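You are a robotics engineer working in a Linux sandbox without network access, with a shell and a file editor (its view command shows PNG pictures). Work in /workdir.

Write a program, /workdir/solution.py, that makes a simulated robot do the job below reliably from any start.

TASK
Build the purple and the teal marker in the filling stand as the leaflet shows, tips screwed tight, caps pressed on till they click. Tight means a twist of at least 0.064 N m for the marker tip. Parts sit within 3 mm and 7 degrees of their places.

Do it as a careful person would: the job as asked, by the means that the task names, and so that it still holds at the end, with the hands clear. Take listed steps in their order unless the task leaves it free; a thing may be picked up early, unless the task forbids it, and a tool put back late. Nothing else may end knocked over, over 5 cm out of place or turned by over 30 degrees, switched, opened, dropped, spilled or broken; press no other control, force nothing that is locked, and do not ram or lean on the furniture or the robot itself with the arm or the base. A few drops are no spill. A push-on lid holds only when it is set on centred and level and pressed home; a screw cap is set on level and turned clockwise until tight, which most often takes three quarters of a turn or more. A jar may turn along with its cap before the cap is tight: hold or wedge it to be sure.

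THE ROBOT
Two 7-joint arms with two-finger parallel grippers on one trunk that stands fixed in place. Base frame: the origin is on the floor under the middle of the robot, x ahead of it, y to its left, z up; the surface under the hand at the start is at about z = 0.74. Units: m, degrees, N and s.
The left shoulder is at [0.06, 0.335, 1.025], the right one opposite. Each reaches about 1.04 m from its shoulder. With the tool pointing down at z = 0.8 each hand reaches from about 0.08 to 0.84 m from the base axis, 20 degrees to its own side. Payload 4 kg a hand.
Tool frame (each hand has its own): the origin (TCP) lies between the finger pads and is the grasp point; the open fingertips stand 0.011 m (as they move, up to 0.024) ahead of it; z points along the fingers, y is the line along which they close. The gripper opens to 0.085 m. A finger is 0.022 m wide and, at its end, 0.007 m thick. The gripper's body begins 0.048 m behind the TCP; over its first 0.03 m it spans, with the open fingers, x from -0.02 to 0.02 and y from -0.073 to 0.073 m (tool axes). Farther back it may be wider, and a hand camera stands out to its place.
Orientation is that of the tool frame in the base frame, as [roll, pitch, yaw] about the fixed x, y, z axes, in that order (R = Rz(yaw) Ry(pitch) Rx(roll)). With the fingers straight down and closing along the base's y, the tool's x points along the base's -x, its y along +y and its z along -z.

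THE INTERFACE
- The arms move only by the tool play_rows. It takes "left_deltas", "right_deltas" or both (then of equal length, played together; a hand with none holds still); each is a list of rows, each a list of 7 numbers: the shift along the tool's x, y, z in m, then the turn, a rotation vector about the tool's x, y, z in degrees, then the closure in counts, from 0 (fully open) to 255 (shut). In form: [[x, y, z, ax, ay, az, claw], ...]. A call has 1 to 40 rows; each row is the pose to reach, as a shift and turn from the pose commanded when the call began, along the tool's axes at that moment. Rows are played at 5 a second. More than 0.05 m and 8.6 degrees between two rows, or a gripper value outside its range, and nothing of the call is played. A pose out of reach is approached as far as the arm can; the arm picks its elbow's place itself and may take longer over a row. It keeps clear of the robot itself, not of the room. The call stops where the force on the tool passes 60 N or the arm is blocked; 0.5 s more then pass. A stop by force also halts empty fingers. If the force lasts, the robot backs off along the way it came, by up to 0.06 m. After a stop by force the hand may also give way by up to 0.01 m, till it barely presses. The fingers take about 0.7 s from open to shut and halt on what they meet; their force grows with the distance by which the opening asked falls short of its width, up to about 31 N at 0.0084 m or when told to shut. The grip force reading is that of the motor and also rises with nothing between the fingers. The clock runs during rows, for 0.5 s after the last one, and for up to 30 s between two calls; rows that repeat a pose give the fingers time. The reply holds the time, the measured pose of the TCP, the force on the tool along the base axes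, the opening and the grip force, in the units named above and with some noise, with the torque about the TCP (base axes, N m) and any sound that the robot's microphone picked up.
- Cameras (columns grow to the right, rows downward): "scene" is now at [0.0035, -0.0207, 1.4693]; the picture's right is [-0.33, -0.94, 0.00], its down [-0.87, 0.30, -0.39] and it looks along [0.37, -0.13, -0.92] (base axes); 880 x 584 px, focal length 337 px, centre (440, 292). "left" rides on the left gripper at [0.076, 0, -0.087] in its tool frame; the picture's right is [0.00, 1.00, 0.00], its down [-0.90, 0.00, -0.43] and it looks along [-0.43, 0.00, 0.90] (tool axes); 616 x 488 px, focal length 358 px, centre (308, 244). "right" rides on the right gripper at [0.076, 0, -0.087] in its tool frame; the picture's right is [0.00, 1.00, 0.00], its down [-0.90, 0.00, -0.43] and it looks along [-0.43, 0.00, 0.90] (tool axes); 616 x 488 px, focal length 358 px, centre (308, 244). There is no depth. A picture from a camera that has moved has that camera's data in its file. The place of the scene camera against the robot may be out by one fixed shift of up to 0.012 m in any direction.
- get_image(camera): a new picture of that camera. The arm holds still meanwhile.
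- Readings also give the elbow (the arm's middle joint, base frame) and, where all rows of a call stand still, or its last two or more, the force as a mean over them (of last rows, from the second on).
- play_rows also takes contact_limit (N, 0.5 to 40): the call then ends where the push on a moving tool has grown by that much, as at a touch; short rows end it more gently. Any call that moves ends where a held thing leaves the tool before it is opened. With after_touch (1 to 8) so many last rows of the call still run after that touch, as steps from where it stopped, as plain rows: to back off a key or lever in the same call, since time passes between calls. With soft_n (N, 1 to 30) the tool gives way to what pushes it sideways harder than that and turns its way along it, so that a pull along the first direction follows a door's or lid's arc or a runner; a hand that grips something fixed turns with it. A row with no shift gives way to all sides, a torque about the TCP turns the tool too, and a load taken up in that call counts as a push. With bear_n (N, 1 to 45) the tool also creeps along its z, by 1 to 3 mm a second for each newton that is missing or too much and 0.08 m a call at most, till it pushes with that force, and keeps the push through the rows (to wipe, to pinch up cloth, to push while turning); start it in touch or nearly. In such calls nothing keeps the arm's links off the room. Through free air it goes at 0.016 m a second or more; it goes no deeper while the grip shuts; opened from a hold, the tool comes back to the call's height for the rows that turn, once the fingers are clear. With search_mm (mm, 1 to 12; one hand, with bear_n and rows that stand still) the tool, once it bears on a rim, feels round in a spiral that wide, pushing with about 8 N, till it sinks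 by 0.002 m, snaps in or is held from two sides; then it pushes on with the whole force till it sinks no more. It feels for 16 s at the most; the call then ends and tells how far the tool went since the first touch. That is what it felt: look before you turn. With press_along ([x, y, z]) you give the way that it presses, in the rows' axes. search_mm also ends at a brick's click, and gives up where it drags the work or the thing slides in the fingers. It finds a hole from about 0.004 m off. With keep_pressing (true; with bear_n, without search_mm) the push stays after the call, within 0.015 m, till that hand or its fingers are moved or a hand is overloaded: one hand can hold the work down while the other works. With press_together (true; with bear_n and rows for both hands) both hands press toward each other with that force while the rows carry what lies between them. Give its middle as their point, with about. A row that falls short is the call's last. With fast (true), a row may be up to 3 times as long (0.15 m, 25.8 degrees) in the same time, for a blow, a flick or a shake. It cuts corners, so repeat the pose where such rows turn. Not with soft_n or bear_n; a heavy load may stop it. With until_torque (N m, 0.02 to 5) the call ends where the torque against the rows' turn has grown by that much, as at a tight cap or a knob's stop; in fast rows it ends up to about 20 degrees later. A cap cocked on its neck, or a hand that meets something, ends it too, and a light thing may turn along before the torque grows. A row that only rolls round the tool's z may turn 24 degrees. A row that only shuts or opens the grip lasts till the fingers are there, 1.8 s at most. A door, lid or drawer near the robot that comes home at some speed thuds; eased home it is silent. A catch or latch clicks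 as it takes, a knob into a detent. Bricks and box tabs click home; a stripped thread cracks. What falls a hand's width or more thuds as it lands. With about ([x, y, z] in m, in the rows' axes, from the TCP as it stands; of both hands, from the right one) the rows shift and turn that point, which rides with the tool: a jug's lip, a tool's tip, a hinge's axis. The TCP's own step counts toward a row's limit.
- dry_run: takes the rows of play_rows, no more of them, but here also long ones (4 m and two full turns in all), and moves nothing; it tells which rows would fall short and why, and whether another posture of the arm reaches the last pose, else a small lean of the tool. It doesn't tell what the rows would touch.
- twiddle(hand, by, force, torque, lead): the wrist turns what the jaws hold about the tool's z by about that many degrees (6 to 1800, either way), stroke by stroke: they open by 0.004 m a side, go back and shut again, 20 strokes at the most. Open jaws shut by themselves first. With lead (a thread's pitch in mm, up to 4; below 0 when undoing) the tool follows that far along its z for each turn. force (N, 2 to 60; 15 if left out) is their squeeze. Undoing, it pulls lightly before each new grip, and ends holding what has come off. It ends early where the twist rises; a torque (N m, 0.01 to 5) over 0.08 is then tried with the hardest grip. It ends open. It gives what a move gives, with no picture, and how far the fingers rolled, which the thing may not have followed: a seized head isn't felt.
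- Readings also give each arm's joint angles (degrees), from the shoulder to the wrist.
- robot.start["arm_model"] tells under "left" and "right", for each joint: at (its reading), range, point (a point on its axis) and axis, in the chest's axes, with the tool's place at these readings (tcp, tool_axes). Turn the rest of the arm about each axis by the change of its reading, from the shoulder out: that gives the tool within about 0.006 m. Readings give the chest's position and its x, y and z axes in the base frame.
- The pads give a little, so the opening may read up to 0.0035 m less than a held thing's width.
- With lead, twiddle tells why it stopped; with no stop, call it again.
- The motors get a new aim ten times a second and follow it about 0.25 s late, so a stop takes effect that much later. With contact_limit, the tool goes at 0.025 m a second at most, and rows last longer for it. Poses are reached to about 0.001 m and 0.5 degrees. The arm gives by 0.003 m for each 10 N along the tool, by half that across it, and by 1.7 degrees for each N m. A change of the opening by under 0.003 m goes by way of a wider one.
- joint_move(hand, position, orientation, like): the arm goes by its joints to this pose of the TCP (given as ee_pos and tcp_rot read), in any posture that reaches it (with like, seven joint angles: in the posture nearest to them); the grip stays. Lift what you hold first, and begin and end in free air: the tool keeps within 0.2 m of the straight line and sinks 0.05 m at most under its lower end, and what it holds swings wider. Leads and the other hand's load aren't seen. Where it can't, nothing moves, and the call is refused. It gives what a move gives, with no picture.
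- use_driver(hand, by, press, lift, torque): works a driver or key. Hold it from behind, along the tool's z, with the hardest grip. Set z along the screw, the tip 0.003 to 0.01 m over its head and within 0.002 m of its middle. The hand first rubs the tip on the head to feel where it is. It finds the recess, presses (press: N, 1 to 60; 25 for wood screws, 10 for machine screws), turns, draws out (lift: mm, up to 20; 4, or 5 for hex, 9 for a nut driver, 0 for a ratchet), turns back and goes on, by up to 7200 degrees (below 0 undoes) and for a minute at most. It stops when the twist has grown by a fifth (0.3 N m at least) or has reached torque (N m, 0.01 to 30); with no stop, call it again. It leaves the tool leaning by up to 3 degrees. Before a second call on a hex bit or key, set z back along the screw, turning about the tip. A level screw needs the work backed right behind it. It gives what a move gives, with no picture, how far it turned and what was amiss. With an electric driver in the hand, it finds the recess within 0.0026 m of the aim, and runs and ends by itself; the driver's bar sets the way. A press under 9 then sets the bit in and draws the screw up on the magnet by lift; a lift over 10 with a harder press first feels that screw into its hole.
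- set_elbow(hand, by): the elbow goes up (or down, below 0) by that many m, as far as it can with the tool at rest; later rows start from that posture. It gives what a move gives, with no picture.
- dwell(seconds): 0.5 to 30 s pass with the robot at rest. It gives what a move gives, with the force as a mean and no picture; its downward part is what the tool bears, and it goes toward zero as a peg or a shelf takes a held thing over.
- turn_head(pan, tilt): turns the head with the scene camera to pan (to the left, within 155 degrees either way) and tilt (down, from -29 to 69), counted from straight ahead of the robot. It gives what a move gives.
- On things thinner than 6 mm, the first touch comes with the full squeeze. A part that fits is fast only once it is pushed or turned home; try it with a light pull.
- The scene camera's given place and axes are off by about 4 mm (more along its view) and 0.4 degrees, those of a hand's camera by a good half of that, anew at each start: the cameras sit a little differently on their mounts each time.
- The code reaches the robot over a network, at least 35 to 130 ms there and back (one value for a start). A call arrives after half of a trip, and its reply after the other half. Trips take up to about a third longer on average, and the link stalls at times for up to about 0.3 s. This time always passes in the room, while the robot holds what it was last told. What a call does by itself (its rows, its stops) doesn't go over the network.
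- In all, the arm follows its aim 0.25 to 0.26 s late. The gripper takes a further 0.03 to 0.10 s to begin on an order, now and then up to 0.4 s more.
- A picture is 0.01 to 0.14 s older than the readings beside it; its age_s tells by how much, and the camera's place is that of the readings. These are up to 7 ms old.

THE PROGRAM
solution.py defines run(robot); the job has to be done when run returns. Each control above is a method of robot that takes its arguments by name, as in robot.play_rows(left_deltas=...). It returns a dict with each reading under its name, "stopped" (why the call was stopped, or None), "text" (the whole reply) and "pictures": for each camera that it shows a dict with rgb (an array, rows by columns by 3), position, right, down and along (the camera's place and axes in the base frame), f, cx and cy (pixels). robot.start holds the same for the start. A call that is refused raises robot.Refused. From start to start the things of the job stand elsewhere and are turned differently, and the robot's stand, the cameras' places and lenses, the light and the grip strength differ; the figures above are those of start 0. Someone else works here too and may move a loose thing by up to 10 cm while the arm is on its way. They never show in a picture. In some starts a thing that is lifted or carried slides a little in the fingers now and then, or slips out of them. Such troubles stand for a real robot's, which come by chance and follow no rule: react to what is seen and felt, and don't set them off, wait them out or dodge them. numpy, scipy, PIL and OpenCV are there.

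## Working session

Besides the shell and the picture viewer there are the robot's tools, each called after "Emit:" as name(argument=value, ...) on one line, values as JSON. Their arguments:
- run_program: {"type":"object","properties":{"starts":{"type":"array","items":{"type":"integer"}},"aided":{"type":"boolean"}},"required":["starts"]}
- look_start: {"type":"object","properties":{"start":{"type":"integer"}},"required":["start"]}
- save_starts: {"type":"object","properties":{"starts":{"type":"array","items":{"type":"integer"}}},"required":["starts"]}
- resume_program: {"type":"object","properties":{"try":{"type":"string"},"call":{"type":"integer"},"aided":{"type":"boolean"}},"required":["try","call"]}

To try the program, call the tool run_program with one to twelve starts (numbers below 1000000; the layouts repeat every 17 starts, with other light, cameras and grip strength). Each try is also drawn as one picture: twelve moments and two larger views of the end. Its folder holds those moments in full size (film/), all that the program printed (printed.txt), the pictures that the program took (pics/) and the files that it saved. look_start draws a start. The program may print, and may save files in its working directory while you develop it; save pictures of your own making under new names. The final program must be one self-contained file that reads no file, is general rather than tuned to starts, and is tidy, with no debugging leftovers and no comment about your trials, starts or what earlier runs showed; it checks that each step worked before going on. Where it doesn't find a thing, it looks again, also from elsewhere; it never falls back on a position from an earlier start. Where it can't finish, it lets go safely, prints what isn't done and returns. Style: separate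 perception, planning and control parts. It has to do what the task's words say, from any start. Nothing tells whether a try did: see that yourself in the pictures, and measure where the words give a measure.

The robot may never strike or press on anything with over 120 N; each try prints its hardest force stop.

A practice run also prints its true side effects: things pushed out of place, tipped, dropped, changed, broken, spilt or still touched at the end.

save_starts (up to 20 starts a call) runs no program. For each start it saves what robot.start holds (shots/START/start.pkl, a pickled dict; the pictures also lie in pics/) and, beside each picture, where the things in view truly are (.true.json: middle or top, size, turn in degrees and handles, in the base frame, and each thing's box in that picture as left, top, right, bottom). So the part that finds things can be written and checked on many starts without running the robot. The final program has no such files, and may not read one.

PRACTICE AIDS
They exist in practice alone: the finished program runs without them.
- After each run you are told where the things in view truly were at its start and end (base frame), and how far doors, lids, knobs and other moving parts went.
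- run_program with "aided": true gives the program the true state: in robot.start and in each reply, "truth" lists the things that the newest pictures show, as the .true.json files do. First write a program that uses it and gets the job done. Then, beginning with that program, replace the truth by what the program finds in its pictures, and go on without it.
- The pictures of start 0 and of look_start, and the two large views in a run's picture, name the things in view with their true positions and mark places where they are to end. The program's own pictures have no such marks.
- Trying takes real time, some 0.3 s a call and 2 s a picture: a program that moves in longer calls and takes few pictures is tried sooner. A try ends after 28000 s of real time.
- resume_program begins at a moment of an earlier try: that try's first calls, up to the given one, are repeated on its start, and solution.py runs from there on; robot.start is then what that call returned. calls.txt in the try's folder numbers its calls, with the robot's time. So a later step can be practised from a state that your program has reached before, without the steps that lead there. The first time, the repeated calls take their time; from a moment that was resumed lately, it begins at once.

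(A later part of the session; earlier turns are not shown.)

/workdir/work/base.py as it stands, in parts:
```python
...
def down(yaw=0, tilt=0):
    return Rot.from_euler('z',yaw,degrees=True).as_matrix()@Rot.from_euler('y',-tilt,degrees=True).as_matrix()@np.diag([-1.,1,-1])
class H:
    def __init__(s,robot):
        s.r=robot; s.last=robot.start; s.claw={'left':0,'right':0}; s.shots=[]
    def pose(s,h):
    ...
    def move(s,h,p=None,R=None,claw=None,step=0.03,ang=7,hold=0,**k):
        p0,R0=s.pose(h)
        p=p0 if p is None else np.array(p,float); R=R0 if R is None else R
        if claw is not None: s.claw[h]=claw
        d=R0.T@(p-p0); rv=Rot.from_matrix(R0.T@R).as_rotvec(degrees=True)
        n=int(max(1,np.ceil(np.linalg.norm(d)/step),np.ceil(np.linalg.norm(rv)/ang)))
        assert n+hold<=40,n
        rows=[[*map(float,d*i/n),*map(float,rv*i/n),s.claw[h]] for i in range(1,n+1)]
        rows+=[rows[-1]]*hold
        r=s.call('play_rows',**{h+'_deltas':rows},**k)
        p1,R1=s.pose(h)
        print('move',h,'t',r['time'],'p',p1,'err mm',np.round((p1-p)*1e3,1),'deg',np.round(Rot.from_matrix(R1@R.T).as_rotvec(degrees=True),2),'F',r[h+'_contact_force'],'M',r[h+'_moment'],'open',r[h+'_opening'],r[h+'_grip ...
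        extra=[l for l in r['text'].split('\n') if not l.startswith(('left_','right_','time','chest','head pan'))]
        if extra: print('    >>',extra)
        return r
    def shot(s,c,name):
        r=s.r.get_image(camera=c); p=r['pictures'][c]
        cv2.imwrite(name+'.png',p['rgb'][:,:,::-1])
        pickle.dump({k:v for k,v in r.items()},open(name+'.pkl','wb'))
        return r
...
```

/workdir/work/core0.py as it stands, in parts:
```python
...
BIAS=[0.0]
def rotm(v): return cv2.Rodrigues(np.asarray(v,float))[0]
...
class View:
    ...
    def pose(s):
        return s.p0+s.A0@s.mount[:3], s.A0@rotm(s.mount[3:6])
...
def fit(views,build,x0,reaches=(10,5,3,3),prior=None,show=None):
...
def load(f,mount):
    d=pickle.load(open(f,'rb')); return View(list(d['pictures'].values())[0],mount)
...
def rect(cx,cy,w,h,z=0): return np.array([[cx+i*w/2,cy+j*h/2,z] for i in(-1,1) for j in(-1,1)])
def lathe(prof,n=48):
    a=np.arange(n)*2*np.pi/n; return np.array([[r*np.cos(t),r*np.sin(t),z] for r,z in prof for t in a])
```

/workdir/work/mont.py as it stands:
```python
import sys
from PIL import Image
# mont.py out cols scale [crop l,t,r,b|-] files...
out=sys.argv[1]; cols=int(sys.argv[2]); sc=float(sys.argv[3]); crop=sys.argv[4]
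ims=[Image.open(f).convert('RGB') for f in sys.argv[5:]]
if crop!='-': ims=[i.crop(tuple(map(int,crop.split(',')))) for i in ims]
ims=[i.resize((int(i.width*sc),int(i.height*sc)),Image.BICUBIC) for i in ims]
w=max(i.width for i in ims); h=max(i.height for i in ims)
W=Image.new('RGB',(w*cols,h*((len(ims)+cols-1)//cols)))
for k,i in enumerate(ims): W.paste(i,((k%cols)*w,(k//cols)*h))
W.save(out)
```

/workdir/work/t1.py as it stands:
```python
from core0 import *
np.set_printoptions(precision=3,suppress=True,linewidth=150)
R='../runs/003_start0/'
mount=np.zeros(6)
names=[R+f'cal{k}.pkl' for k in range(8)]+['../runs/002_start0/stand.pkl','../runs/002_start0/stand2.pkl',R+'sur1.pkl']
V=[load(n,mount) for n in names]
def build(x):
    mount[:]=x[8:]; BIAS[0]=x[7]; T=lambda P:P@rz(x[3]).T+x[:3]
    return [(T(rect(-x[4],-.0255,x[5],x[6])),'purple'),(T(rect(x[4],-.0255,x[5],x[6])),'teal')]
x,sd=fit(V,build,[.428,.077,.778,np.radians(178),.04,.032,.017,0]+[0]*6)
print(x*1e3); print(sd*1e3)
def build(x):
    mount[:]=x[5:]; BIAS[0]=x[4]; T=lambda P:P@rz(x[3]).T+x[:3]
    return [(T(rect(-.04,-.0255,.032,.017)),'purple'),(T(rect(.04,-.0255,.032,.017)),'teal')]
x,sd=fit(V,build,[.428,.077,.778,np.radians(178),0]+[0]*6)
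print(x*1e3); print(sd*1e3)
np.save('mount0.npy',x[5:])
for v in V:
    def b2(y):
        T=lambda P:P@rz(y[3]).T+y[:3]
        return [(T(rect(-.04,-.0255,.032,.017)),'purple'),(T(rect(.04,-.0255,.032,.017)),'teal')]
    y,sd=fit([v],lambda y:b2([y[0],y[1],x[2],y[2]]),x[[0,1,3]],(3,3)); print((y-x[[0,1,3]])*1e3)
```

View /workdir/work/d.png

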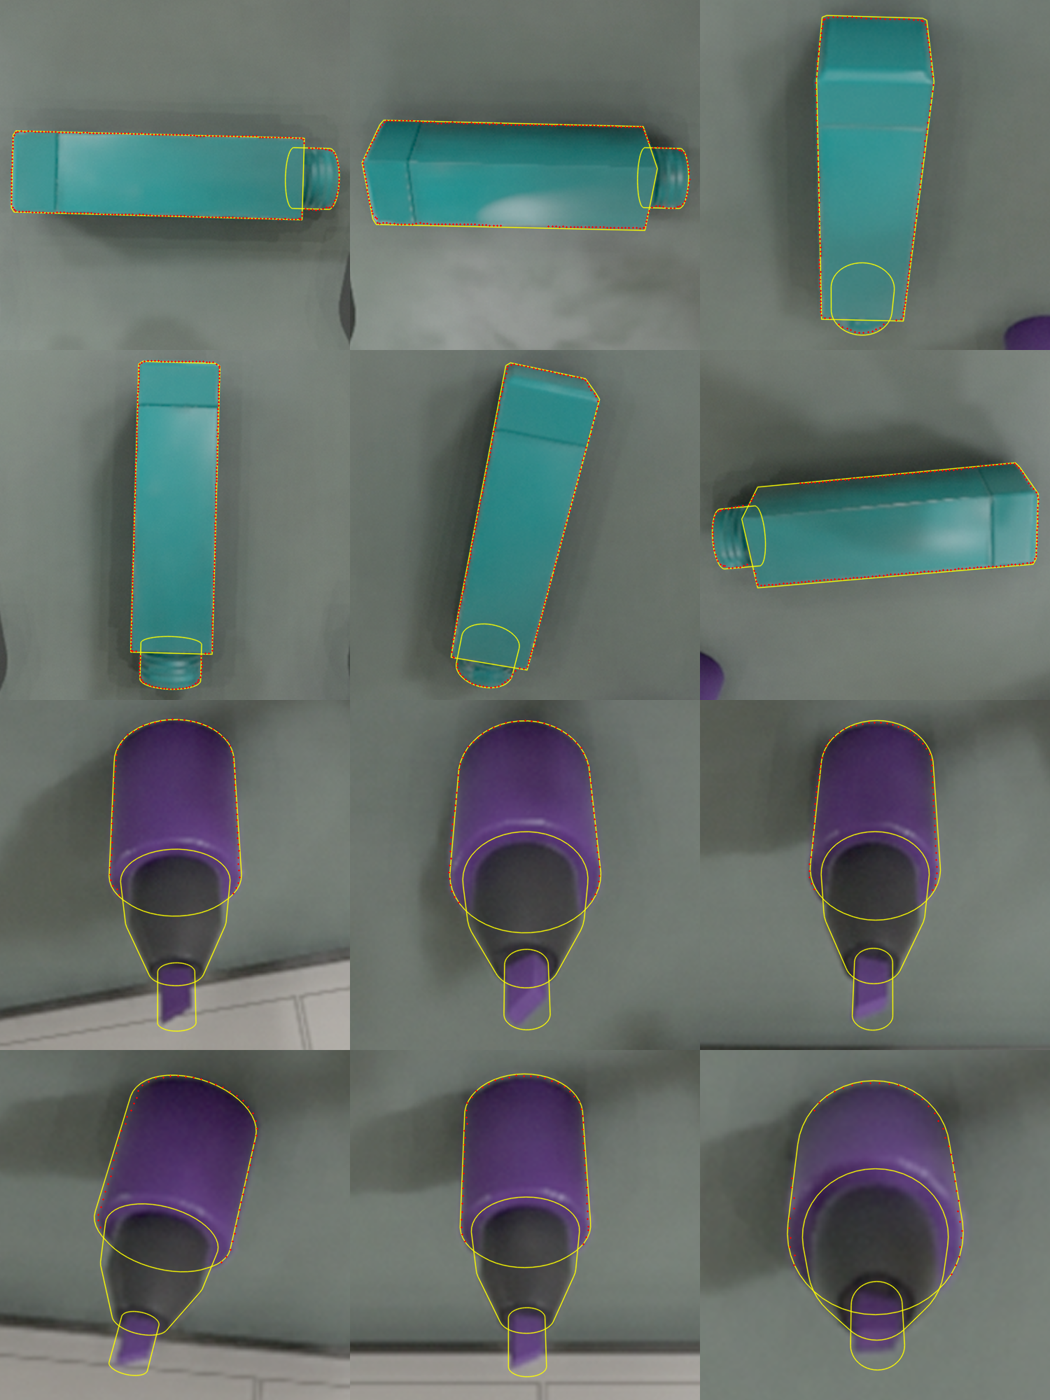

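View /workdir/work/c.png

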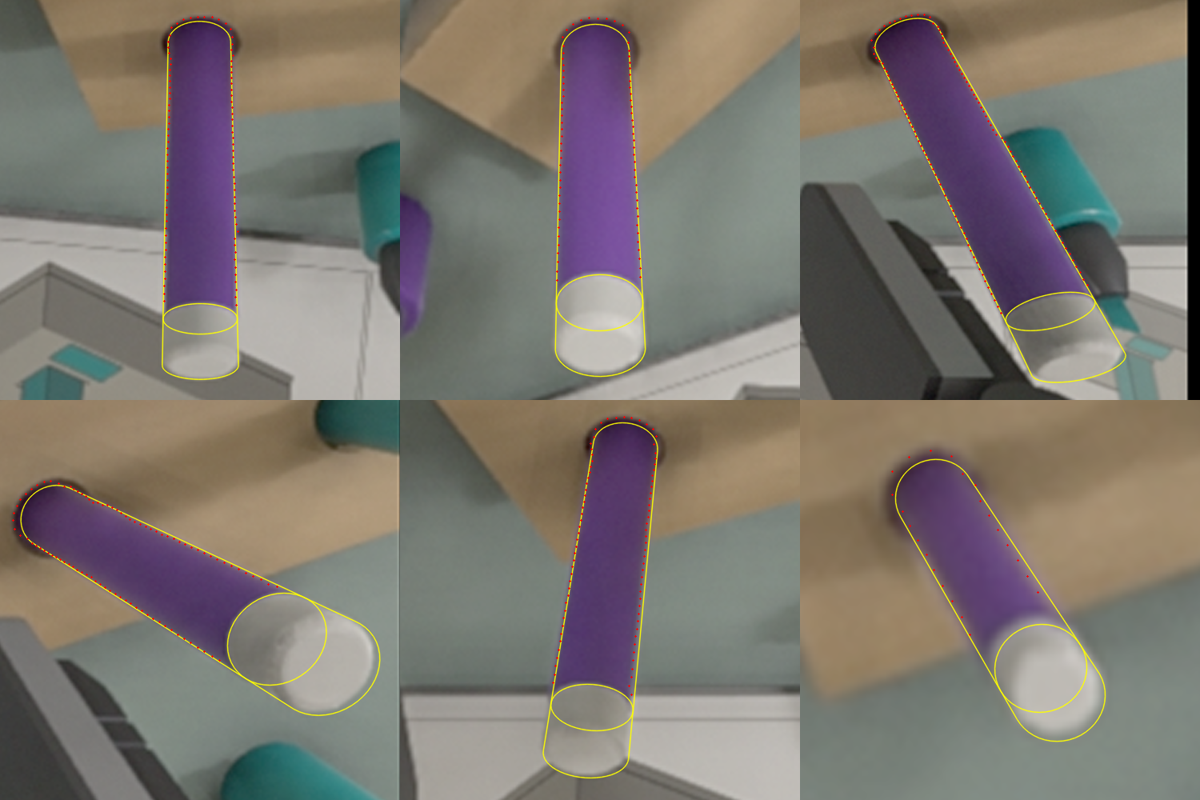

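```bash
cd /workdir
cd work; cat > t3.py <<'EOF'
from core0 import *
np.set_printoptions(precision=2,suppress=True,linewidth=150)
R='../runs/003_start0/'; R2='../runs/002_start0/'
mount=np.load('mount0.npy'); BIAS[0]=0.3
V=[load(n,mount) for n in [R+f'cal{k}.pkl' for k in (0,4,6,7)]]
def build(x):
    w,L,rn,Ln=.021,.076,.0085,.086
    A=rz(x[3])@rotm([0,np.pi/2,0]); T=lambda P:P@A.T+x[:3]
    return [(T(np.vstack([rect(0,0,w-.002,w-.002,0),rect(0,0,w,w,.001),rect(0,0,w,w,L)])),'purple'),(T(lathe([(rn,L),(rn,Ln)])),'purple')]
a=np.radians(8)
x,sd=fit(V,build,[.472-.043*np.cos(a),-.019-.043*np.sin(a),.7505,a]); print(x*1e3,sd*1e3)
EOF
python3 t3.py
python3 - <<'EOF'
s=open('base.py').read()
s=s.replace("s.shots=[]","s.cmd={h:s.pose(h) for h in ('left','right')}")
s=s.replace("        p0,R0=s.pose(h)\n","        p0,R0=s.cmd[h]\n")
s=s.replace("        p1,R1=s.pose(h)\n","        p1,R1=s.pose(h); s.cmd[h]=(p,R) if not r['stopped'] and 'out of reach' not in r['text'] and 'bear_n' not in k else (p1,R1)\n")
s=s.replace("('left_','right_','time','chest','head pan')","('left_','right_','time','chest','head pan','left joints allow','right joints allow')")
s+='''
    def rel(s,h,d,**k):
        return s.move(h,s.cmd[h][0]+d,**k)
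    def settle(s,h,p,R):
        for i in range(2):
            p1,R1=s.pose(h); pc,Rc=s.cmd[h]
            s.move(h,pc+p-p1,R@R1.T@Rc,hold=1)
    def show(s,r):
        s.last=r; print(' | '.join(l for l in r['text'].split('\\n') if not l.startswith(('left_','chest','head pan','left joints','right_elbow'))), 'STOP',r['stopped'])
        s.cmd['right']=s.pose('right')
        return r
def claw(w): return float(np.clip((0.0853-w)/0.0853*255,0,255))
def ry(a): return Rot.from_euler('y',a,degrees=True).as_matrix()
def rz(a): return Rot.from_euler('z',a,degrees=True).as_matrix()
UP=np.array([0,0,1.])
'''
open('base.py','w').write(s)
EOF
```

```text
n 511 med 0.222 mean -0.012
[428.88 -25.53 750.28 138.28] [0.04 0.05 0.09 0.81]
```

```bash
cd /workdir; cat work/base.py > solution.py; cat >> solution.py <<'EOF'
def run(robot):
    b=H(robot); h='right'
    b.move('left',[0.40,0.40,1.05],down(30))
    foot=np.array([.42888,-.02553,.7505]); a=np.degrees(.138)
    Rb=rz(a)@ry(90); n=Rb[:,2]
    lean=35
    R=down(a,-lean)
    p=foot+0.060*n; p[2]=0.74+0.002+0.0243*np.cos(np.radians(lean))+0.011*np.sin(np.radians(lean))
    b.move(h,p+[0,0,0.1],R,claw=claw(0.045))
    for i in range(3): b.move(h,*b.cmd[h])
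    b.move(h,p+[0,0,0.03],R,hold=1); b.shot(h,'pre')
    b.move(h,p,R,hold=1,step=0.01); b.shot(h,'at')
    b.move(h,*b.cmd[h],claw=255,hold=1); b.shot(h,'gripped')
    pg,Rg=b.pose(h); rel_p=Rg.T@(foot-pg); rel_R=Rg.T@Rb
    b.rel(h,[0,0,0.12],hold=1); b.shot(h,'lifted')
    sock=np.array([.46757,.07540,.778]); 
    Rt=rz(np.degrees(3.1113)-180)
    R2=Rt@rel_R.T; p2=sock-R2@rel_p
    b.move(h,p2+[0,0,0.05],R2)
    b.move(h,p2+[0,0,0.008],R2,hold=1); b.settle(h,p2+[0,0,0.008],R2); b.shot(h,'over')
    b.rel(h,[0,0,-0.014],contact_limit=4,step=0.004)
    b.rel(h,[0,0,-0.034],contact_limit=6,step=0.004)
    b.show(robot.dwell(seconds=0.5)); b.shot(h,'in')
    b.move(h,*b.cmd[h],claw=claw(0.04),hold=1)
    b.rel(h,-0.06*R2[:,2]+[0,0,0.02]); b.shot(h,'after')
    b.move(h,sock+[0,0,0.15],down(0))
    b.move(h,sock+[0,0,0.09],down(0),hold=1); b.shot(h,'top')
    b.move(h,sock+[0,0,0.15],down(0))
    c=np.array([.6597,-.0063,.746])
    b.move(h,c+[0,0,0.16],down(0),claw=claw(0.035))
    p=c+[0,0,0.088]
    b.move(h,p+[0,0,0.03],down(0),hold=1); b.settle(h,p+[0,0,0.03],down(0)); b.shot(h,'cpre')
    b.rel(h,[0,0,-0.03],hold=1)
    b.move(h,*b.cmd[h],claw=255,hold=1); b.shot(h,'cgripped')
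    pg,Rg=b.pose(h); rel_p=Rg.T@(c-pg)
    b.rel(h,[0,0,0.14],hold=1); b.shot(h,'clifted')
    p2=sock+[0,0,0.056]-Rg@rel_p
    b.move(h,p2+[0,0,0.03],Rg,hold=1)
    b.move(h,p2+[0,0,0.005],Rg,hold=1); b.settle(h,p2+[0,0,0.005],Rg); b.shot(h,'cover')
    b.rel(h,[0,0,-0.015],contact_limit=3,step=0.004)
    b.rel(h,[0,0,-0.046],contact_limit=4,step=0.004); b.shot(h,'cin')
    b.move(h,*b.cmd[h],claw=claw(0.035),hold=1)
    b.rel(h,[0,0,0.04],hold=1); b.shot(h,'cafter')
EOF
```

```text
(no output)
```

Emit:
run_program(starts=[0], aided=true)

```text
start 0: the program ran to its end; ended at 54 s after 50 calls; force stops 0; side effects: none; picture: runs/004_start0/film.png
truly, at the start (base frame, m): filling stand middle [0.428, 0.077, 0.759], turned 178.0 degrees; marker barrel middle [0.472, -0.019, 0.751], turned -82.0 degrees; ink cartridge middle [0.66, -0.006, 0.79], turned -69.0 degrees; marker barrel middle [0.54, -0.123, 0.751], turned -102.0 degrees; ink cartridge middle [0.64, 0.047, 0.79], turned -69.0 degrees; marker tip middle [0.696, -0.086, 0.767], turned -105.0 degrees; marker cap middle [0.619, -0.081, 0.756], turned -79.0 degrees; marker tip middle [0.731, 0.063, 0.767], turned 117.0 degrees; marker cap middle [0.641, -0.256, 0.756], turned 163.0 degrees; communion board middle [0.55, 0.295, 0.752], turned -90.0 degrees; communion cup middle [0.68, 0.185, 0.759], turned -90.0 degrees; communion cup middle [0.675, 0.25, 0.759], turned -90.0 degrees; cartridge block middle [0.65, 0.02, 0.754], turned -69.0 degrees; communion cup middle [0.68, 0.315, 0.759], turned -90.0 degrees; communion cup middle [0.675, 0.38, 0.759], turned -90.0 degrees; brass cross middle [0.69, 0.445, 0.792], turned -90.0 degrees
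truly, at the end (base frame, m): filling stand middle [0.428, 0.077, 0.759], turned 178.0 degrees; marker barrel middle [0.467, 0.076, 0.791], turned -92.0 degrees; ink cartridge middle [0.467, 0.075, 0.804], turned -71.0 degrees; marker barrel middle [0.54, -0.123, 0.751], turned -102.0 degrees; ink cartridge middle [0.641, 0.046, 0.79], turned -68.0 degrees; marker tip middle [0.696, -0.086, 0.767], turned -105.0 degrees; marker cap middle [0.619, -0.081, 0.756], turned -79.0 degrees; marker tip middle [0.731, 0.063, 0.767], turned 117.0 degrees; marker cap middle [0.641, -0.256, 0.756], turned 163.0 degrees; cartridge block middle [0.651, 0.02, 0.754], turned -68.0 degrees; communion board middle [0.55, 0.295, 0.752], turned -90.0 degrees; communion cup middle [0.68, 0.185, 0.759], turned -90.0 degrees; communion cup middle [0.675, 0.25, 0.759], turned -90.0 degrees; flask cap middle [0.515, 0.485, 0.748], turned 90.0 degrees; communion cup middle [0.68, 0.315, 0.759], turned -90.0 degrees; juice flask middle [0.605, 0.485, 0.779], turned -90.0 degrees
 -0.1] deg [ 0.1 -0.1  0.1] F [0.0, -0.5, 0.4] M [0.01, 0.03, 0.01] open 0.0348 0.0 J [19.4, 65.2, -34.6, 36.4, 31.2, 83.8, 141.1] None
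move right t 36.9 p [ 0.6598 -0.0058  0.8647] err mm [-0.9 -0.4  0.6] deg [ 0.2 -0.2 -0.1] F [0.5, 0.7, -0.8] M [0.01, -0.03, 0.04] open 0.0348 0.0 J [19.5, 65.2, -34.5, 36.4, 31.1, 83.8, 140.5] None
move right t 38.1 p [ 0.6593 -0.006   0.8337] err mm [-1.4 -0.6 -0.4] deg [ 0.1 -0.  -0.1] F [0.4, -0.2, 0.4] M [-0.04, -0.02, -0.01] open 0.0348 0.0 J [19.1, 66.7, -34.1, 39.1, 31.5, 80.1, 139.7] None
move right t 39.5 p [ 0.6592 -0.0058  0.8337] err mm [-1.5 -0.4 -0.4] deg [ 0.1 -0.  -0.1] F [-0.4, -0.3, 0.0] M [-0.01, 0.01, 0.01] open 0.0122 30.7 J [19.1, 66.7, -34.1, 39.1, 31.5, 80.1, 139.7] None
move right t 41.3 p [ 0.6605 -0.0048  0.9743] err mm [-0.2  0.6  0.2] deg [ 0.1 -0.  -0.1] F [-0.1, 0.5, -0.4] M [0.03, -0.02, -0.01] open 0.0122 30.7 J [25.6, 65.6, -32.7, 11.7, 30.5, 104.6, 147.7] None
move right t 44.0 p [0.4663 0.0773 0.9508] err mm [-0.8  1.4 -0.9] deg [0. 0. 0.] F [-0.4, 0.5, -0.1] M [-0.03, -0.04, 0.02] open 0.0122 31.3 J [27.5, 45.8, -38.2, 64.2, 26.8, 78.4, 117.7] None
move right t 45.0 p [0.467  0.0751 0.9267] err mm [-0.1 -0.8 -0. ] deg [0. 0. 0.] F [1.1, -0.2, 0.3] M [-0.01, 0.04, 0.01] open 0.0122 30.7 J [27.0, 46.8, -37.8, 67.0, 27.5, 74.8, 117.0] None
move right t 45.9 p [0.4673 0.0762 0.9266] err mm [ 0.2 -0.5 -0.1] deg [ 0.  0. -0.] F [-0.9, -0.1, 0.2] M [-0.04, -0.02, 0.03] open 0.0122 30.8 J [27.1, 46.9, -37.8, 66.8, 27.5, 74.9, 117.0] None
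move right t 46.9 p [0.4673 0.0762 0.9268] err mm [ 0.4 -0.2 -0. ] deg [ 0.  0. -0.] F [-1.2, 0.2, 0.4] M [0.02, 0.02, -0.03] open 0.0122 31.4 J [27.1, 46.9, -37.8, 66.8, 27.5, 74.9, 117.0] None
move right t 48.3 p [0.4672 0.0765 0.9115] err mm [ 0.3  0.1 -0.3] deg [ 0.  0. -0.] F [-0.8, -0.2, -0.1] M [-0.02, -0.04, 0.03] open 0.0122 30.6 J [27.1, 47.7, -37.4, 68.2, 28.0, 72.9, 116.5] None
move right t 51.3 p [0.4669 0.0757 0.8658] err mm [-0.  -0.7 -0. ] deg [ 0.  0. -0.] F [0.8, 0.0, -1.0] M [-0.02, 0.01, -0.02] open 0.0122 30.9 J [27.1, 50.4, -36.3, 72.0, 29.6, 66.9, 115.0] None
move right t 52.7 p [0.467  0.0755 0.8667] err mm [ 0.1 -0.9  0.9] deg [ 0.  0. -0.] F [0.4, -0.2, -0.1] M [-0.03, -0.02, 0.0] open 0.0345 0.1 J [27.1, 50.3, -36.3, 72.0, 29.6, 67.0, 115.0] None
move right t 53.9 p [0.4676 0.077  0.907 ] err mm [0.7 0.6 1.2] deg [ 0.  0. -0.] F [0.3, 0.5, 0.8] M [0.02, 0.02, 0.01] open 0.0345 0.1 J [27.2, 48.0, -37.3, 68.5, 28.2, 72.3, 116.3] None
```

```bash
cd /workdir; R=runs/004_start0; head -27 $R/printed.txt | sed 's/move right//' | cut -c1-215;  python3 work/mont.py work/a.png 4 0.6 - $R/{pre,at,gripped,lifted,over,in,after,top,cpre,cgripped,clifted,cover,cin,cafter}.png
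```

```text
move left t 2.5 p [0.3979 0.4016 1.0508] err mm [-2.1  1.6  0.8] deg [-0.05  0.09 -0.2 ] F [-0.4, 0.0, 0.9] M [0.02, -0.02, 0.02] open 0.0852 0.1 J [-31.4, 6.9, -21.7, 98.9, 2.6, 74.8, 159.3] None
 t 4.9 p [ 0.4873 -0.0185  0.8697] err mm [-1.  -1.2  1.5] deg [ 0.09 -0.09 -0.06] F [0.1, 0.8, 1.3] M [0.0, -0.03, -0.03] open 0.0451 0.0 J [18.9, 70.7, -41.4, 36.5, 19.0, 109.7, 143.5] None
 t 5.6 p [ 0.4869 -0.0186  0.8686] err mm [-1.4 -1.3  0.4] deg [0.08 0.01 0.04] F [-0.6, -0.1, 0.2] M [-0.01, 0.01, 0.03] open 0.0451 0.0 J [18.9, 70.8, -41.4, 36.5, 19.0, 109.7, 143.5] None
 t 6.4 p [ 0.487  -0.0186  0.8688] err mm [-1.3 -1.3  0.6] deg [0.08 0.01 0.04] F [0.1, 0.4, 0.5] M [0.03, 0.0, -0.01] open 0.0451 0.1 J [18.9, 70.7, -41.4, 36.6, 19.0, 109.7, 143.5] None
 t 7.2 p [ 0.4869 -0.0186  0.8687] err mm [-1.4 -1.3  0.5] deg [0.08 0.01 0.04] F [0.2, -0.7, 1.0] M [-0.02, 0.02, 0.01] open 0.0451 0.0 J [18.9, 70.7, -41.4, 36.6, 19.0, 109.7, 143.5] None
 t 8.6 p [ 0.4876 -0.0169  0.7966] err mm [-0.7  0.4 -1.6] deg [-0.    0.    0.09] F [-1.0, -0.4, -1.1] M [-0.03, 0.0, 0.02] open 0.0451 0.0 J [18.8, 75.8, -40.2, 38.9, 20.4, 103.0, 144.9] None
 t 10.2 p [ 0.4886 -0.0172  0.7672] err mm [ 0.3  0.1 -1. ] deg [0.08 0.01 0.04] F [-0.3, 0.3, -0.7] M [0.03, -0.02, -0.02] open 0.0451 0.1 J [18.8, 78.2, -39.6, 38.8, 21.1, 100.7, 145.7] None
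 t 11.6 p [ 0.4887 -0.0172  0.7675] err mm [ 0.4  0.1 -0.7] deg [0.08 0.01 0.04] F [-0.1, -0.1, 0.0] M [0.0, -0.01, -0.02] open 0.0207 30.8 J [18.8, 78.1, -39.6, 38.9, 21.1, 100.6, 145.6] None
 t 13.3 p [ 0.4884 -0.0171  0.888 ] err mm [ 0.1  0.2 -0.2] deg [0.08 0.01 0.04] F [-0.1, -0.4, -0.1] M [-0.02, 0.02, 0.01] open 0.0207 31.1 J [19.7, 70.0, -40.9, 34.0, 18.2, 112.5, 143.7] None
 t 16.6 p [0.4504 0.0743 0.8879] err mm [-0.2 -1.6 -0.5] deg [ 0.21  0.19 -0.2 ] F [-0.4, 0.0, -0.2] M [0.01, 0.03, 0.05] open 0.0207 30.7 J [79.9, 41.8, 12.5, 109.1, 79.9, 44.3, 38.3] None
 t 17.7 p [0.4508 0.0753 0.846 ] err mm [ 0.2 -0.6 -0.4] deg [ 0.04  0.2  -0.15] F [0.4, 0.7, -0.2] M [-0.01, 0.01, -0.02] open 0.0207 30.6 J [80.2, 47.4, 12.9, 109.3, 84.3, 42.9, 30.6] None
 t 18.7 p [0.4509 0.0767 0.846 ] err mm [ 0.5  0.1 -0.8] deg [ 0.02  0.1  -0.07] F [1.0, 0.3, 0.5] M [-0.01, 0.03, -0.02] open 0.0207 31.0 J [80.4, 47.6, 13.0, 109.2, 84.6, 43.0, 30.4] None
 t 19.6 p [0.4505 0.0752 0.8464] err mm [ 0.5 -0.6 -0.8] deg [-0.01 -0.   -0.  ] F [-0.8, 0.2, 0.4] M [0.0, -0.05, 0.01] open 0.0207 31.4 J [80.4, 47.4, 13.0, 109.6, 84.9, 43.0, 30.0] None
 t 21.1 p [0.4502 0.0762 0.8328] err mm [ 0.2  0.4 -0.4] deg [-0.01 -0.1  -0.  ] F [0.2, 0.3, -0.3] M [0.01, -0.06, 0.0] open 0.0207 30.9 J [80.6, 49.4, 13.1, 109.4, 86.2, 42.7, 27.6] None
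 t 23.4 p [0.4504 0.0759 0.8078] err mm [0.4 0.1 8.6] deg [ 0.05 -0.1   0.08] F [0.0, 0.7, 1.3] M [0.05, -0.05, -0.01] open 0.0207 30.7 J [80.5, 52.7, 13.1, 109.1, 88.8, 42.3, 23.1] stopped in row 9 (right hand): th
    >> ["stopped in row 9 (right hand): the force on the tool changed by as much as was asked; the commanded pose now lies on the row's line, as far along as the tool got"]
time: 24.5 | right_ee_pos: [0.4504, 0.076, 0.8078] | right_tcp_rot: [-180.0, 55.1, 178.5] | right_contact_force: [-0.3, 0.4, 0.9] | right_mean force: [0.26, 0.68, 0.95] | right_moment: [0.0, -0.01, 0.01] | right_ope
 t 25.7 p [0.4503 0.0754 0.8077] err mm [-0.1 -0.6 -0.1] deg [0. 0. 0.] F [0.5, 0.2, 0.0] M [0.02, -0.01, 0.01] open 0.0398 0.0 J [80.5, 52.7, 13.1, 109.2, 88.8, 42.3, 23.0] None
 t 26.9 p [0.4019 0.0756 0.8647] err mm [ 0.6 -1.8  2.5] deg [ 0.06 -0.    0.08] F [-0.1, 0.1, 0.0] M [0.06, -0.01, -0.01] open 0.0398 0.1 J [84.7, 44.0, 9.9, 112.0, 79.8, 47.9, 31.2] None
 t 29.2 p [0.4666 0.0758 0.9281] err mm [-1.   0.4  0.1] deg [ 0.1 -0.  -0.2] F [0.0, -0.3, -0.3] M [-0.03, 0.04, 0.0] open 0.0398 0.1 J [26.9, 46.7, -38.3, 67.0, 27.8, 74.9, 116.8] None
 t 30.6 p [0.4666 0.0751 0.8674] err mm [-1.  -0.3 -0.6] deg [ 0.  -0.  -0.2] F [0.3, -0.4, 0.5] M [0.02, 0.02, 0.02] open 0.0398 0.0 J [26.9, 50.2, -36.7, 72.2, 29.9, 67.0, 114.7] None
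 t 31.8 p [0.4651 0.0752 0.9287] err mm [-2.5 -0.2  0.7] deg [ 0.1 -0.1 -0.2] F [-0.4, 0.0, -0.4] M [0.02, 0.0, -0.02] open 0.0398 0.0 J [26.8, 46.5, -38.3, 67.3, 27.7, 74.8, 116.7] None
 t 33.8 p [ 0.6579 -0.0082  0.9045] err mm [-1.8 -1.9 -1.5] deg [ 0.2  0.2 -0.2] F [-0.8, 0.7, 0.0] M [-0.02, 0.01, 0.01] open 0.0348 0.0 J [20.1, 63.5, -35.1, 32.3, 30.8, 89.2, 141.8] None
 t 34.9 p [ 0.6582 -0.0065  0.8632] err mm [-1.5 -0.2 -0.8] deg [-0.   0.  -0.2] F [0.6, 0.5, 0.4] M [0.04, -0.03, -0.03] open 0.0348 0.0 J [19.4, 65.0, -34.5, 37.2, 31.2, 83.4, 140.2] None
 t 35.9 p [ 0.6602 -0.007   0.8647] err mm [-1.  -0.9 -0.1] deg [ 0.1 -0.1  0.1] F [0.0, -0.5, 0.4] M [0.01, 0.03, 0.01] open 0.0348 0.0 J [19.4, 65.2, -34.6, 36.4, 31.2, 83.8, 141.1] None
 t 36.9 p [ 0.6598 -0.0058  0.8647] err mm [-0.9 -0.4  0.6] deg [ 0.2 -0.2 -0.1] F [0.5, 0.7, -0.8] M [0.01, -0.03, 0.04] open 0.0348 0.0 J [19.5, 65.2, -34.5, 36.4, 31.1, 83.8, 140.5] None
 t 38.1 p [ 0.6593 -0.006   0.8337] err mm [-1.4 -0.6 -0.4] deg [ 0.1 -0.  -0.1] F [0.4, -0.2, 0.4] M [-0.04, -0.02, -0.01] open 0.0348 0.0 J [19.1, 66.7, -34.1, 39.1, 31.5, 80.1, 139.7] None
```

View /workdir/work/a.png

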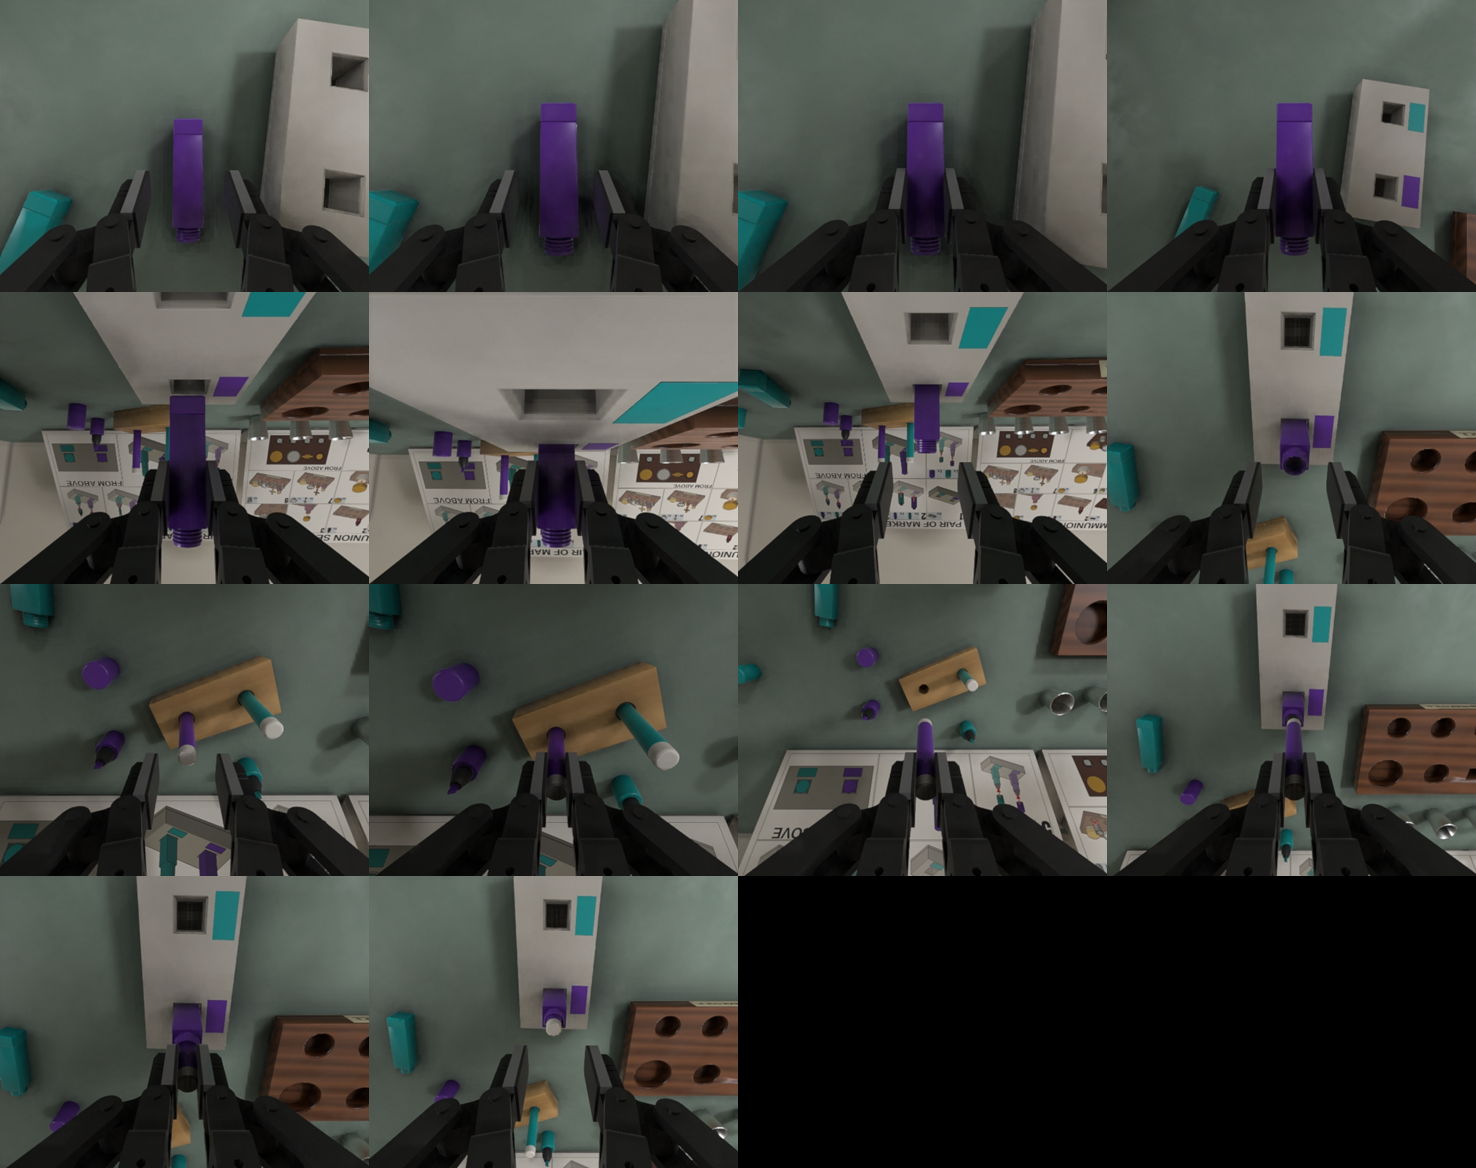

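```bash
cd /workdir
cat work/base.py > solution.py; cat >> solution.py <<'EOF'
def run(robot):
    b=H(robot); h='right'; b.claw[h]=claw(0.035)
    b.rel(h,[0,0,0.02],hold=1)
    for d in [(0,.0003,0)]*5+[(0,-.0003,0)]*5+[(0,0,-.002)]*4+[(0,0,.002)]*3+[(.0005,0,0)]*3+[(-.0005,0,0)]*3: b.rel(h,d,hold=1)
    sock=np.array([.46757,.07540,.778])
    c=np.array([.69544,-.08626,.74])
    b.move(h,c+[-0.03,0,0.15],down(0),claw=claw(0.045))
    p=c+[0,0,0.029]
    b.move(h,p+[0,0,0.05],down(0),hold=1)
    b.move(h,p,hold=1); b.settle(h,p,down(0))
    b.move(h,*b.cmd[h],claw=255,hold=1); b.shot(h,'tgripped')
    pg,Rg=b.pose(h); c[1]=pg[1]; rel_p=Rg.T@(c-pg)
    b.rel(h,[-0.02,0,0.15],hold=1); b.shot(h,'tlifted')
    p2=sock+[0,0,0.075]-Rg@rel_p
    b.move(h,p2+[0,0,0.03],Rg,hold=1)
    b.move(h,p2,Rg,hold=1); b.settle(h,p2,Rg); b.shot(h,'tover')
    b.rel(h,[0,0,-0.016],contact_limit=3,step=0.004)
    b.rel(h,[0,0,-0.016],contact_limit=3,step=0.002); b.shot(h,'ton')
    for i in range(10):
        b.show(robot.play_rows(right_deltas=[[0,0,0,0,0,10*k,255] for k in (1,2,3,3,3,3)],bear_n=4,until_torque=0.1))
        if b.last['stopped']: break
    b.shot(h,'tturned')
EOF
```

```text
(no output)
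```

Emit:
resume_program(try="004_start0", call=49, aided=true)

```text
start 0: the program ran to its end; ended at 116 s after 52 calls; force stops 0; side effects: mk tip purple is still touched; picture: runs/005_start0/film.png
truly, at the start (base frame, m): filling stand middle [0.428, 0.077, 0.759], turned 178.0 degrees; marker barrel middle [0.472, -0.019, 0.751], turned -82.0 degrees; ink cartridge middle [0.66, -0.006, 0.79], turned -69.0 degrees; marker barrel middle [0.54, -0.123, 0.751], turned -102.0 degrees; ink cartridge middle [0.64, 0.047, 0.79], turned -69.0 degrees; marker tip middle [0.696, -0.086, 0.767], turned -105.0 degrees; marker cap middle [0.619, -0.081, 0.756], turned -79.0 degrees; marker tip middle [0.731, 0.063, 0.767], turned 117.0 degrees; marker cap middle [0.641, -0.256, 0.756], turned 163.0 degrees; communion board middle [0.55, 0.295, 0.752], turned -90.0 degrees; communion cup middle [0.68, 0.185, 0.759], turned -90.0 degrees; communion cup middle [0.675, 0.25, 0.759], turned -90.0 degrees; cartridge block middle [0.65, 0.02, 0.754], turned -69.0 degrees; communion cup middle [0.68, 0.315, 0.759], turned -90.0 degrees; communion cup middle [0.675, 0.38, 0.759], turned -90.0 degrees; brass cross middle [0.69, 0.445, 0.792], turned -90.0 degrees
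truly, at the end (base frame, m): filling stand middle [0.428, 0.077, 0.759], turned 178.0 degrees; marker barrel middle [0.468, 0.076, 0.791], turned -93.0 degrees; ink cartridge middle [0.468, 0.076, 0.804], turned -73.0 degrees; marker barrel middle [0.54, -0.123, 0.751], turned -102.0 degrees; ink cartridge middle [0.641, 0.046, 0.79], turned -68.0 degrees; marker tip middle [0.468, 0.077, 0.856], turned -45.0 degrees; marker cap middle [0.619, -0.081, 0.756], turned -79.0 degrees; marker tip middle [0.731, 0.063, 0.767], turned 117.0 degrees; marker cap middle [0.641, -0.256, 0.756], turned 163.0 degrees; cartridge block middle [0.651, 0.02, 0.754], turned -68.0 degrees; communion board middle [0.55, 0.295, 0.752], turned -90.0 degrees; communion cup middle [0.68, 0.185, 0.759], turned -90.0 degrees; communion cup middle [0.675, 0.25, 0.759], turned -90.0 degrees; flask cap middle [0.515, 0.485, 0.748], turned 90.0 degrees; communion cup middle [0.68, 0.315, 0.759], turned -90.0 degrees; juice flask middle [0.605, 0.485, 0.779], turned -90.0 degrees
, 10.8] | right joints allow a turn about the tool's z of: [220.0, -190.0] STOP None
time: 105.7 | right_ee_pos: [0.4681, 0.0763, 0.8574] | right_tcp_rot: [179.9, 0.0, 29.6] | right_contact_force: [-0.9, -0.8, 5.0] | right_mean force: [-0.06, -0.89, 4.06] | right_moment: [-0.08, 0.0, 0.0] | right_opening: 0.0229 | right_gripper_force: 31.1 | right_joint angles: [44.9, 45.6, 0.2, 73.3, -0.1, 61.1, -15.0] | right joints allow a turn about the tool's z of: [190.0, -220.0] STOP None
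time: 107.7 | right_ee_pos: [0.4681, 0.0763, 0.8572] | right_tcp_rot: [179.9, -0.1, -0.5] | right_contact_force: [0.5, -1.7, 4.5] | right_mean force: [-0.57, -0.9, 4.24] | right_moment: [-0.06, 0.08, 0.01] | right_opening: 0.0229 | right_gripper_force: 30.5 | right_joint angles: [48.9, 45.6, 7.7, 73.5, -6.1, 61.3, -41.0] | right joints allow a turn about the tool's z of: [160.0, -250.0] STOP None
time: 109.6 | right_ee_pos: [0.468, 0.0764, 0.8572] | right_tcp_rot: [179.9, -0.1, -30.2] | right_contact_force: [0.1, -1.2, 3.4] | right_mean force: [-0.66, -1.31, 4.19] | right_moment: [-0.12, 0.03, 0.0] | right_opening: 0.0229 | right_gripper_force: 30.8 | right_joint angles: [52.7, 46.0, 15.1, 73.6, -12.0, 62.0, -66.6] | right joints allow a turn about the tool's z of: [130.0, -280.0] STOP None
time: 111.6 | right_ee_pos: [0.468, 0.0763, 0.8571] | right_tcp_rot: [179.9, -0.2, -60.3] | right_contact_force: [-1.2, -0.4, 3.5] | right_mean force: [-0.32, -1.15, 4.16] | right_moment: [-0.05, 0.03, 0.03] | right_opening: 0.0229 | right_gripper_force: 31.1 | right_joint angles: [56.4, 46.8, 22.4, 73.7, -18.0, 63.1, -92.6] | right joints allow a turn about the tool's z of: [100.0, -310.0] STOP None
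time: 113.5 | right_ee_pos: [0.468, 0.0764, 0.8569] | right_tcp_rot: [179.9, -0.2, -90.2] | right_contact_force: [-1.4, -2.2, 3.8] | right_mean force: [-0.55, -1.13, 3.35] | right_moment: [-0.08, 0.02, 0.01] | right_opening: 0.0229 | right_gripper_force: 30.9 | right_joint angles: [59.9, 47.8, 29.5, 73.9, -23.8, 64.5, -118.5] | right joints allow a turn about the tool's z of: [70.0, -340.0] STOP None
time: 115.4 | right_ee_pos: [0.4681, 0.0765, 0.8567] | right_tcp_rot: [179.9, -0.3, -120.4] | right_contact_force: [-0.2, -0.8, 4.1] | right_mean force: [-1.11, -1.26, 4.14] | right_moment: [-0.07, 0.05, 0.04] | right_opening: 0.0229 | right_gripper_force: 30.9 | right_joint angles: [63.1, 49.3, 36.5, 73.8, -29.4, 66.5, -145.0] | right joints allow a turn about the tool's z of: [40.0, -360.0] STOP None
```

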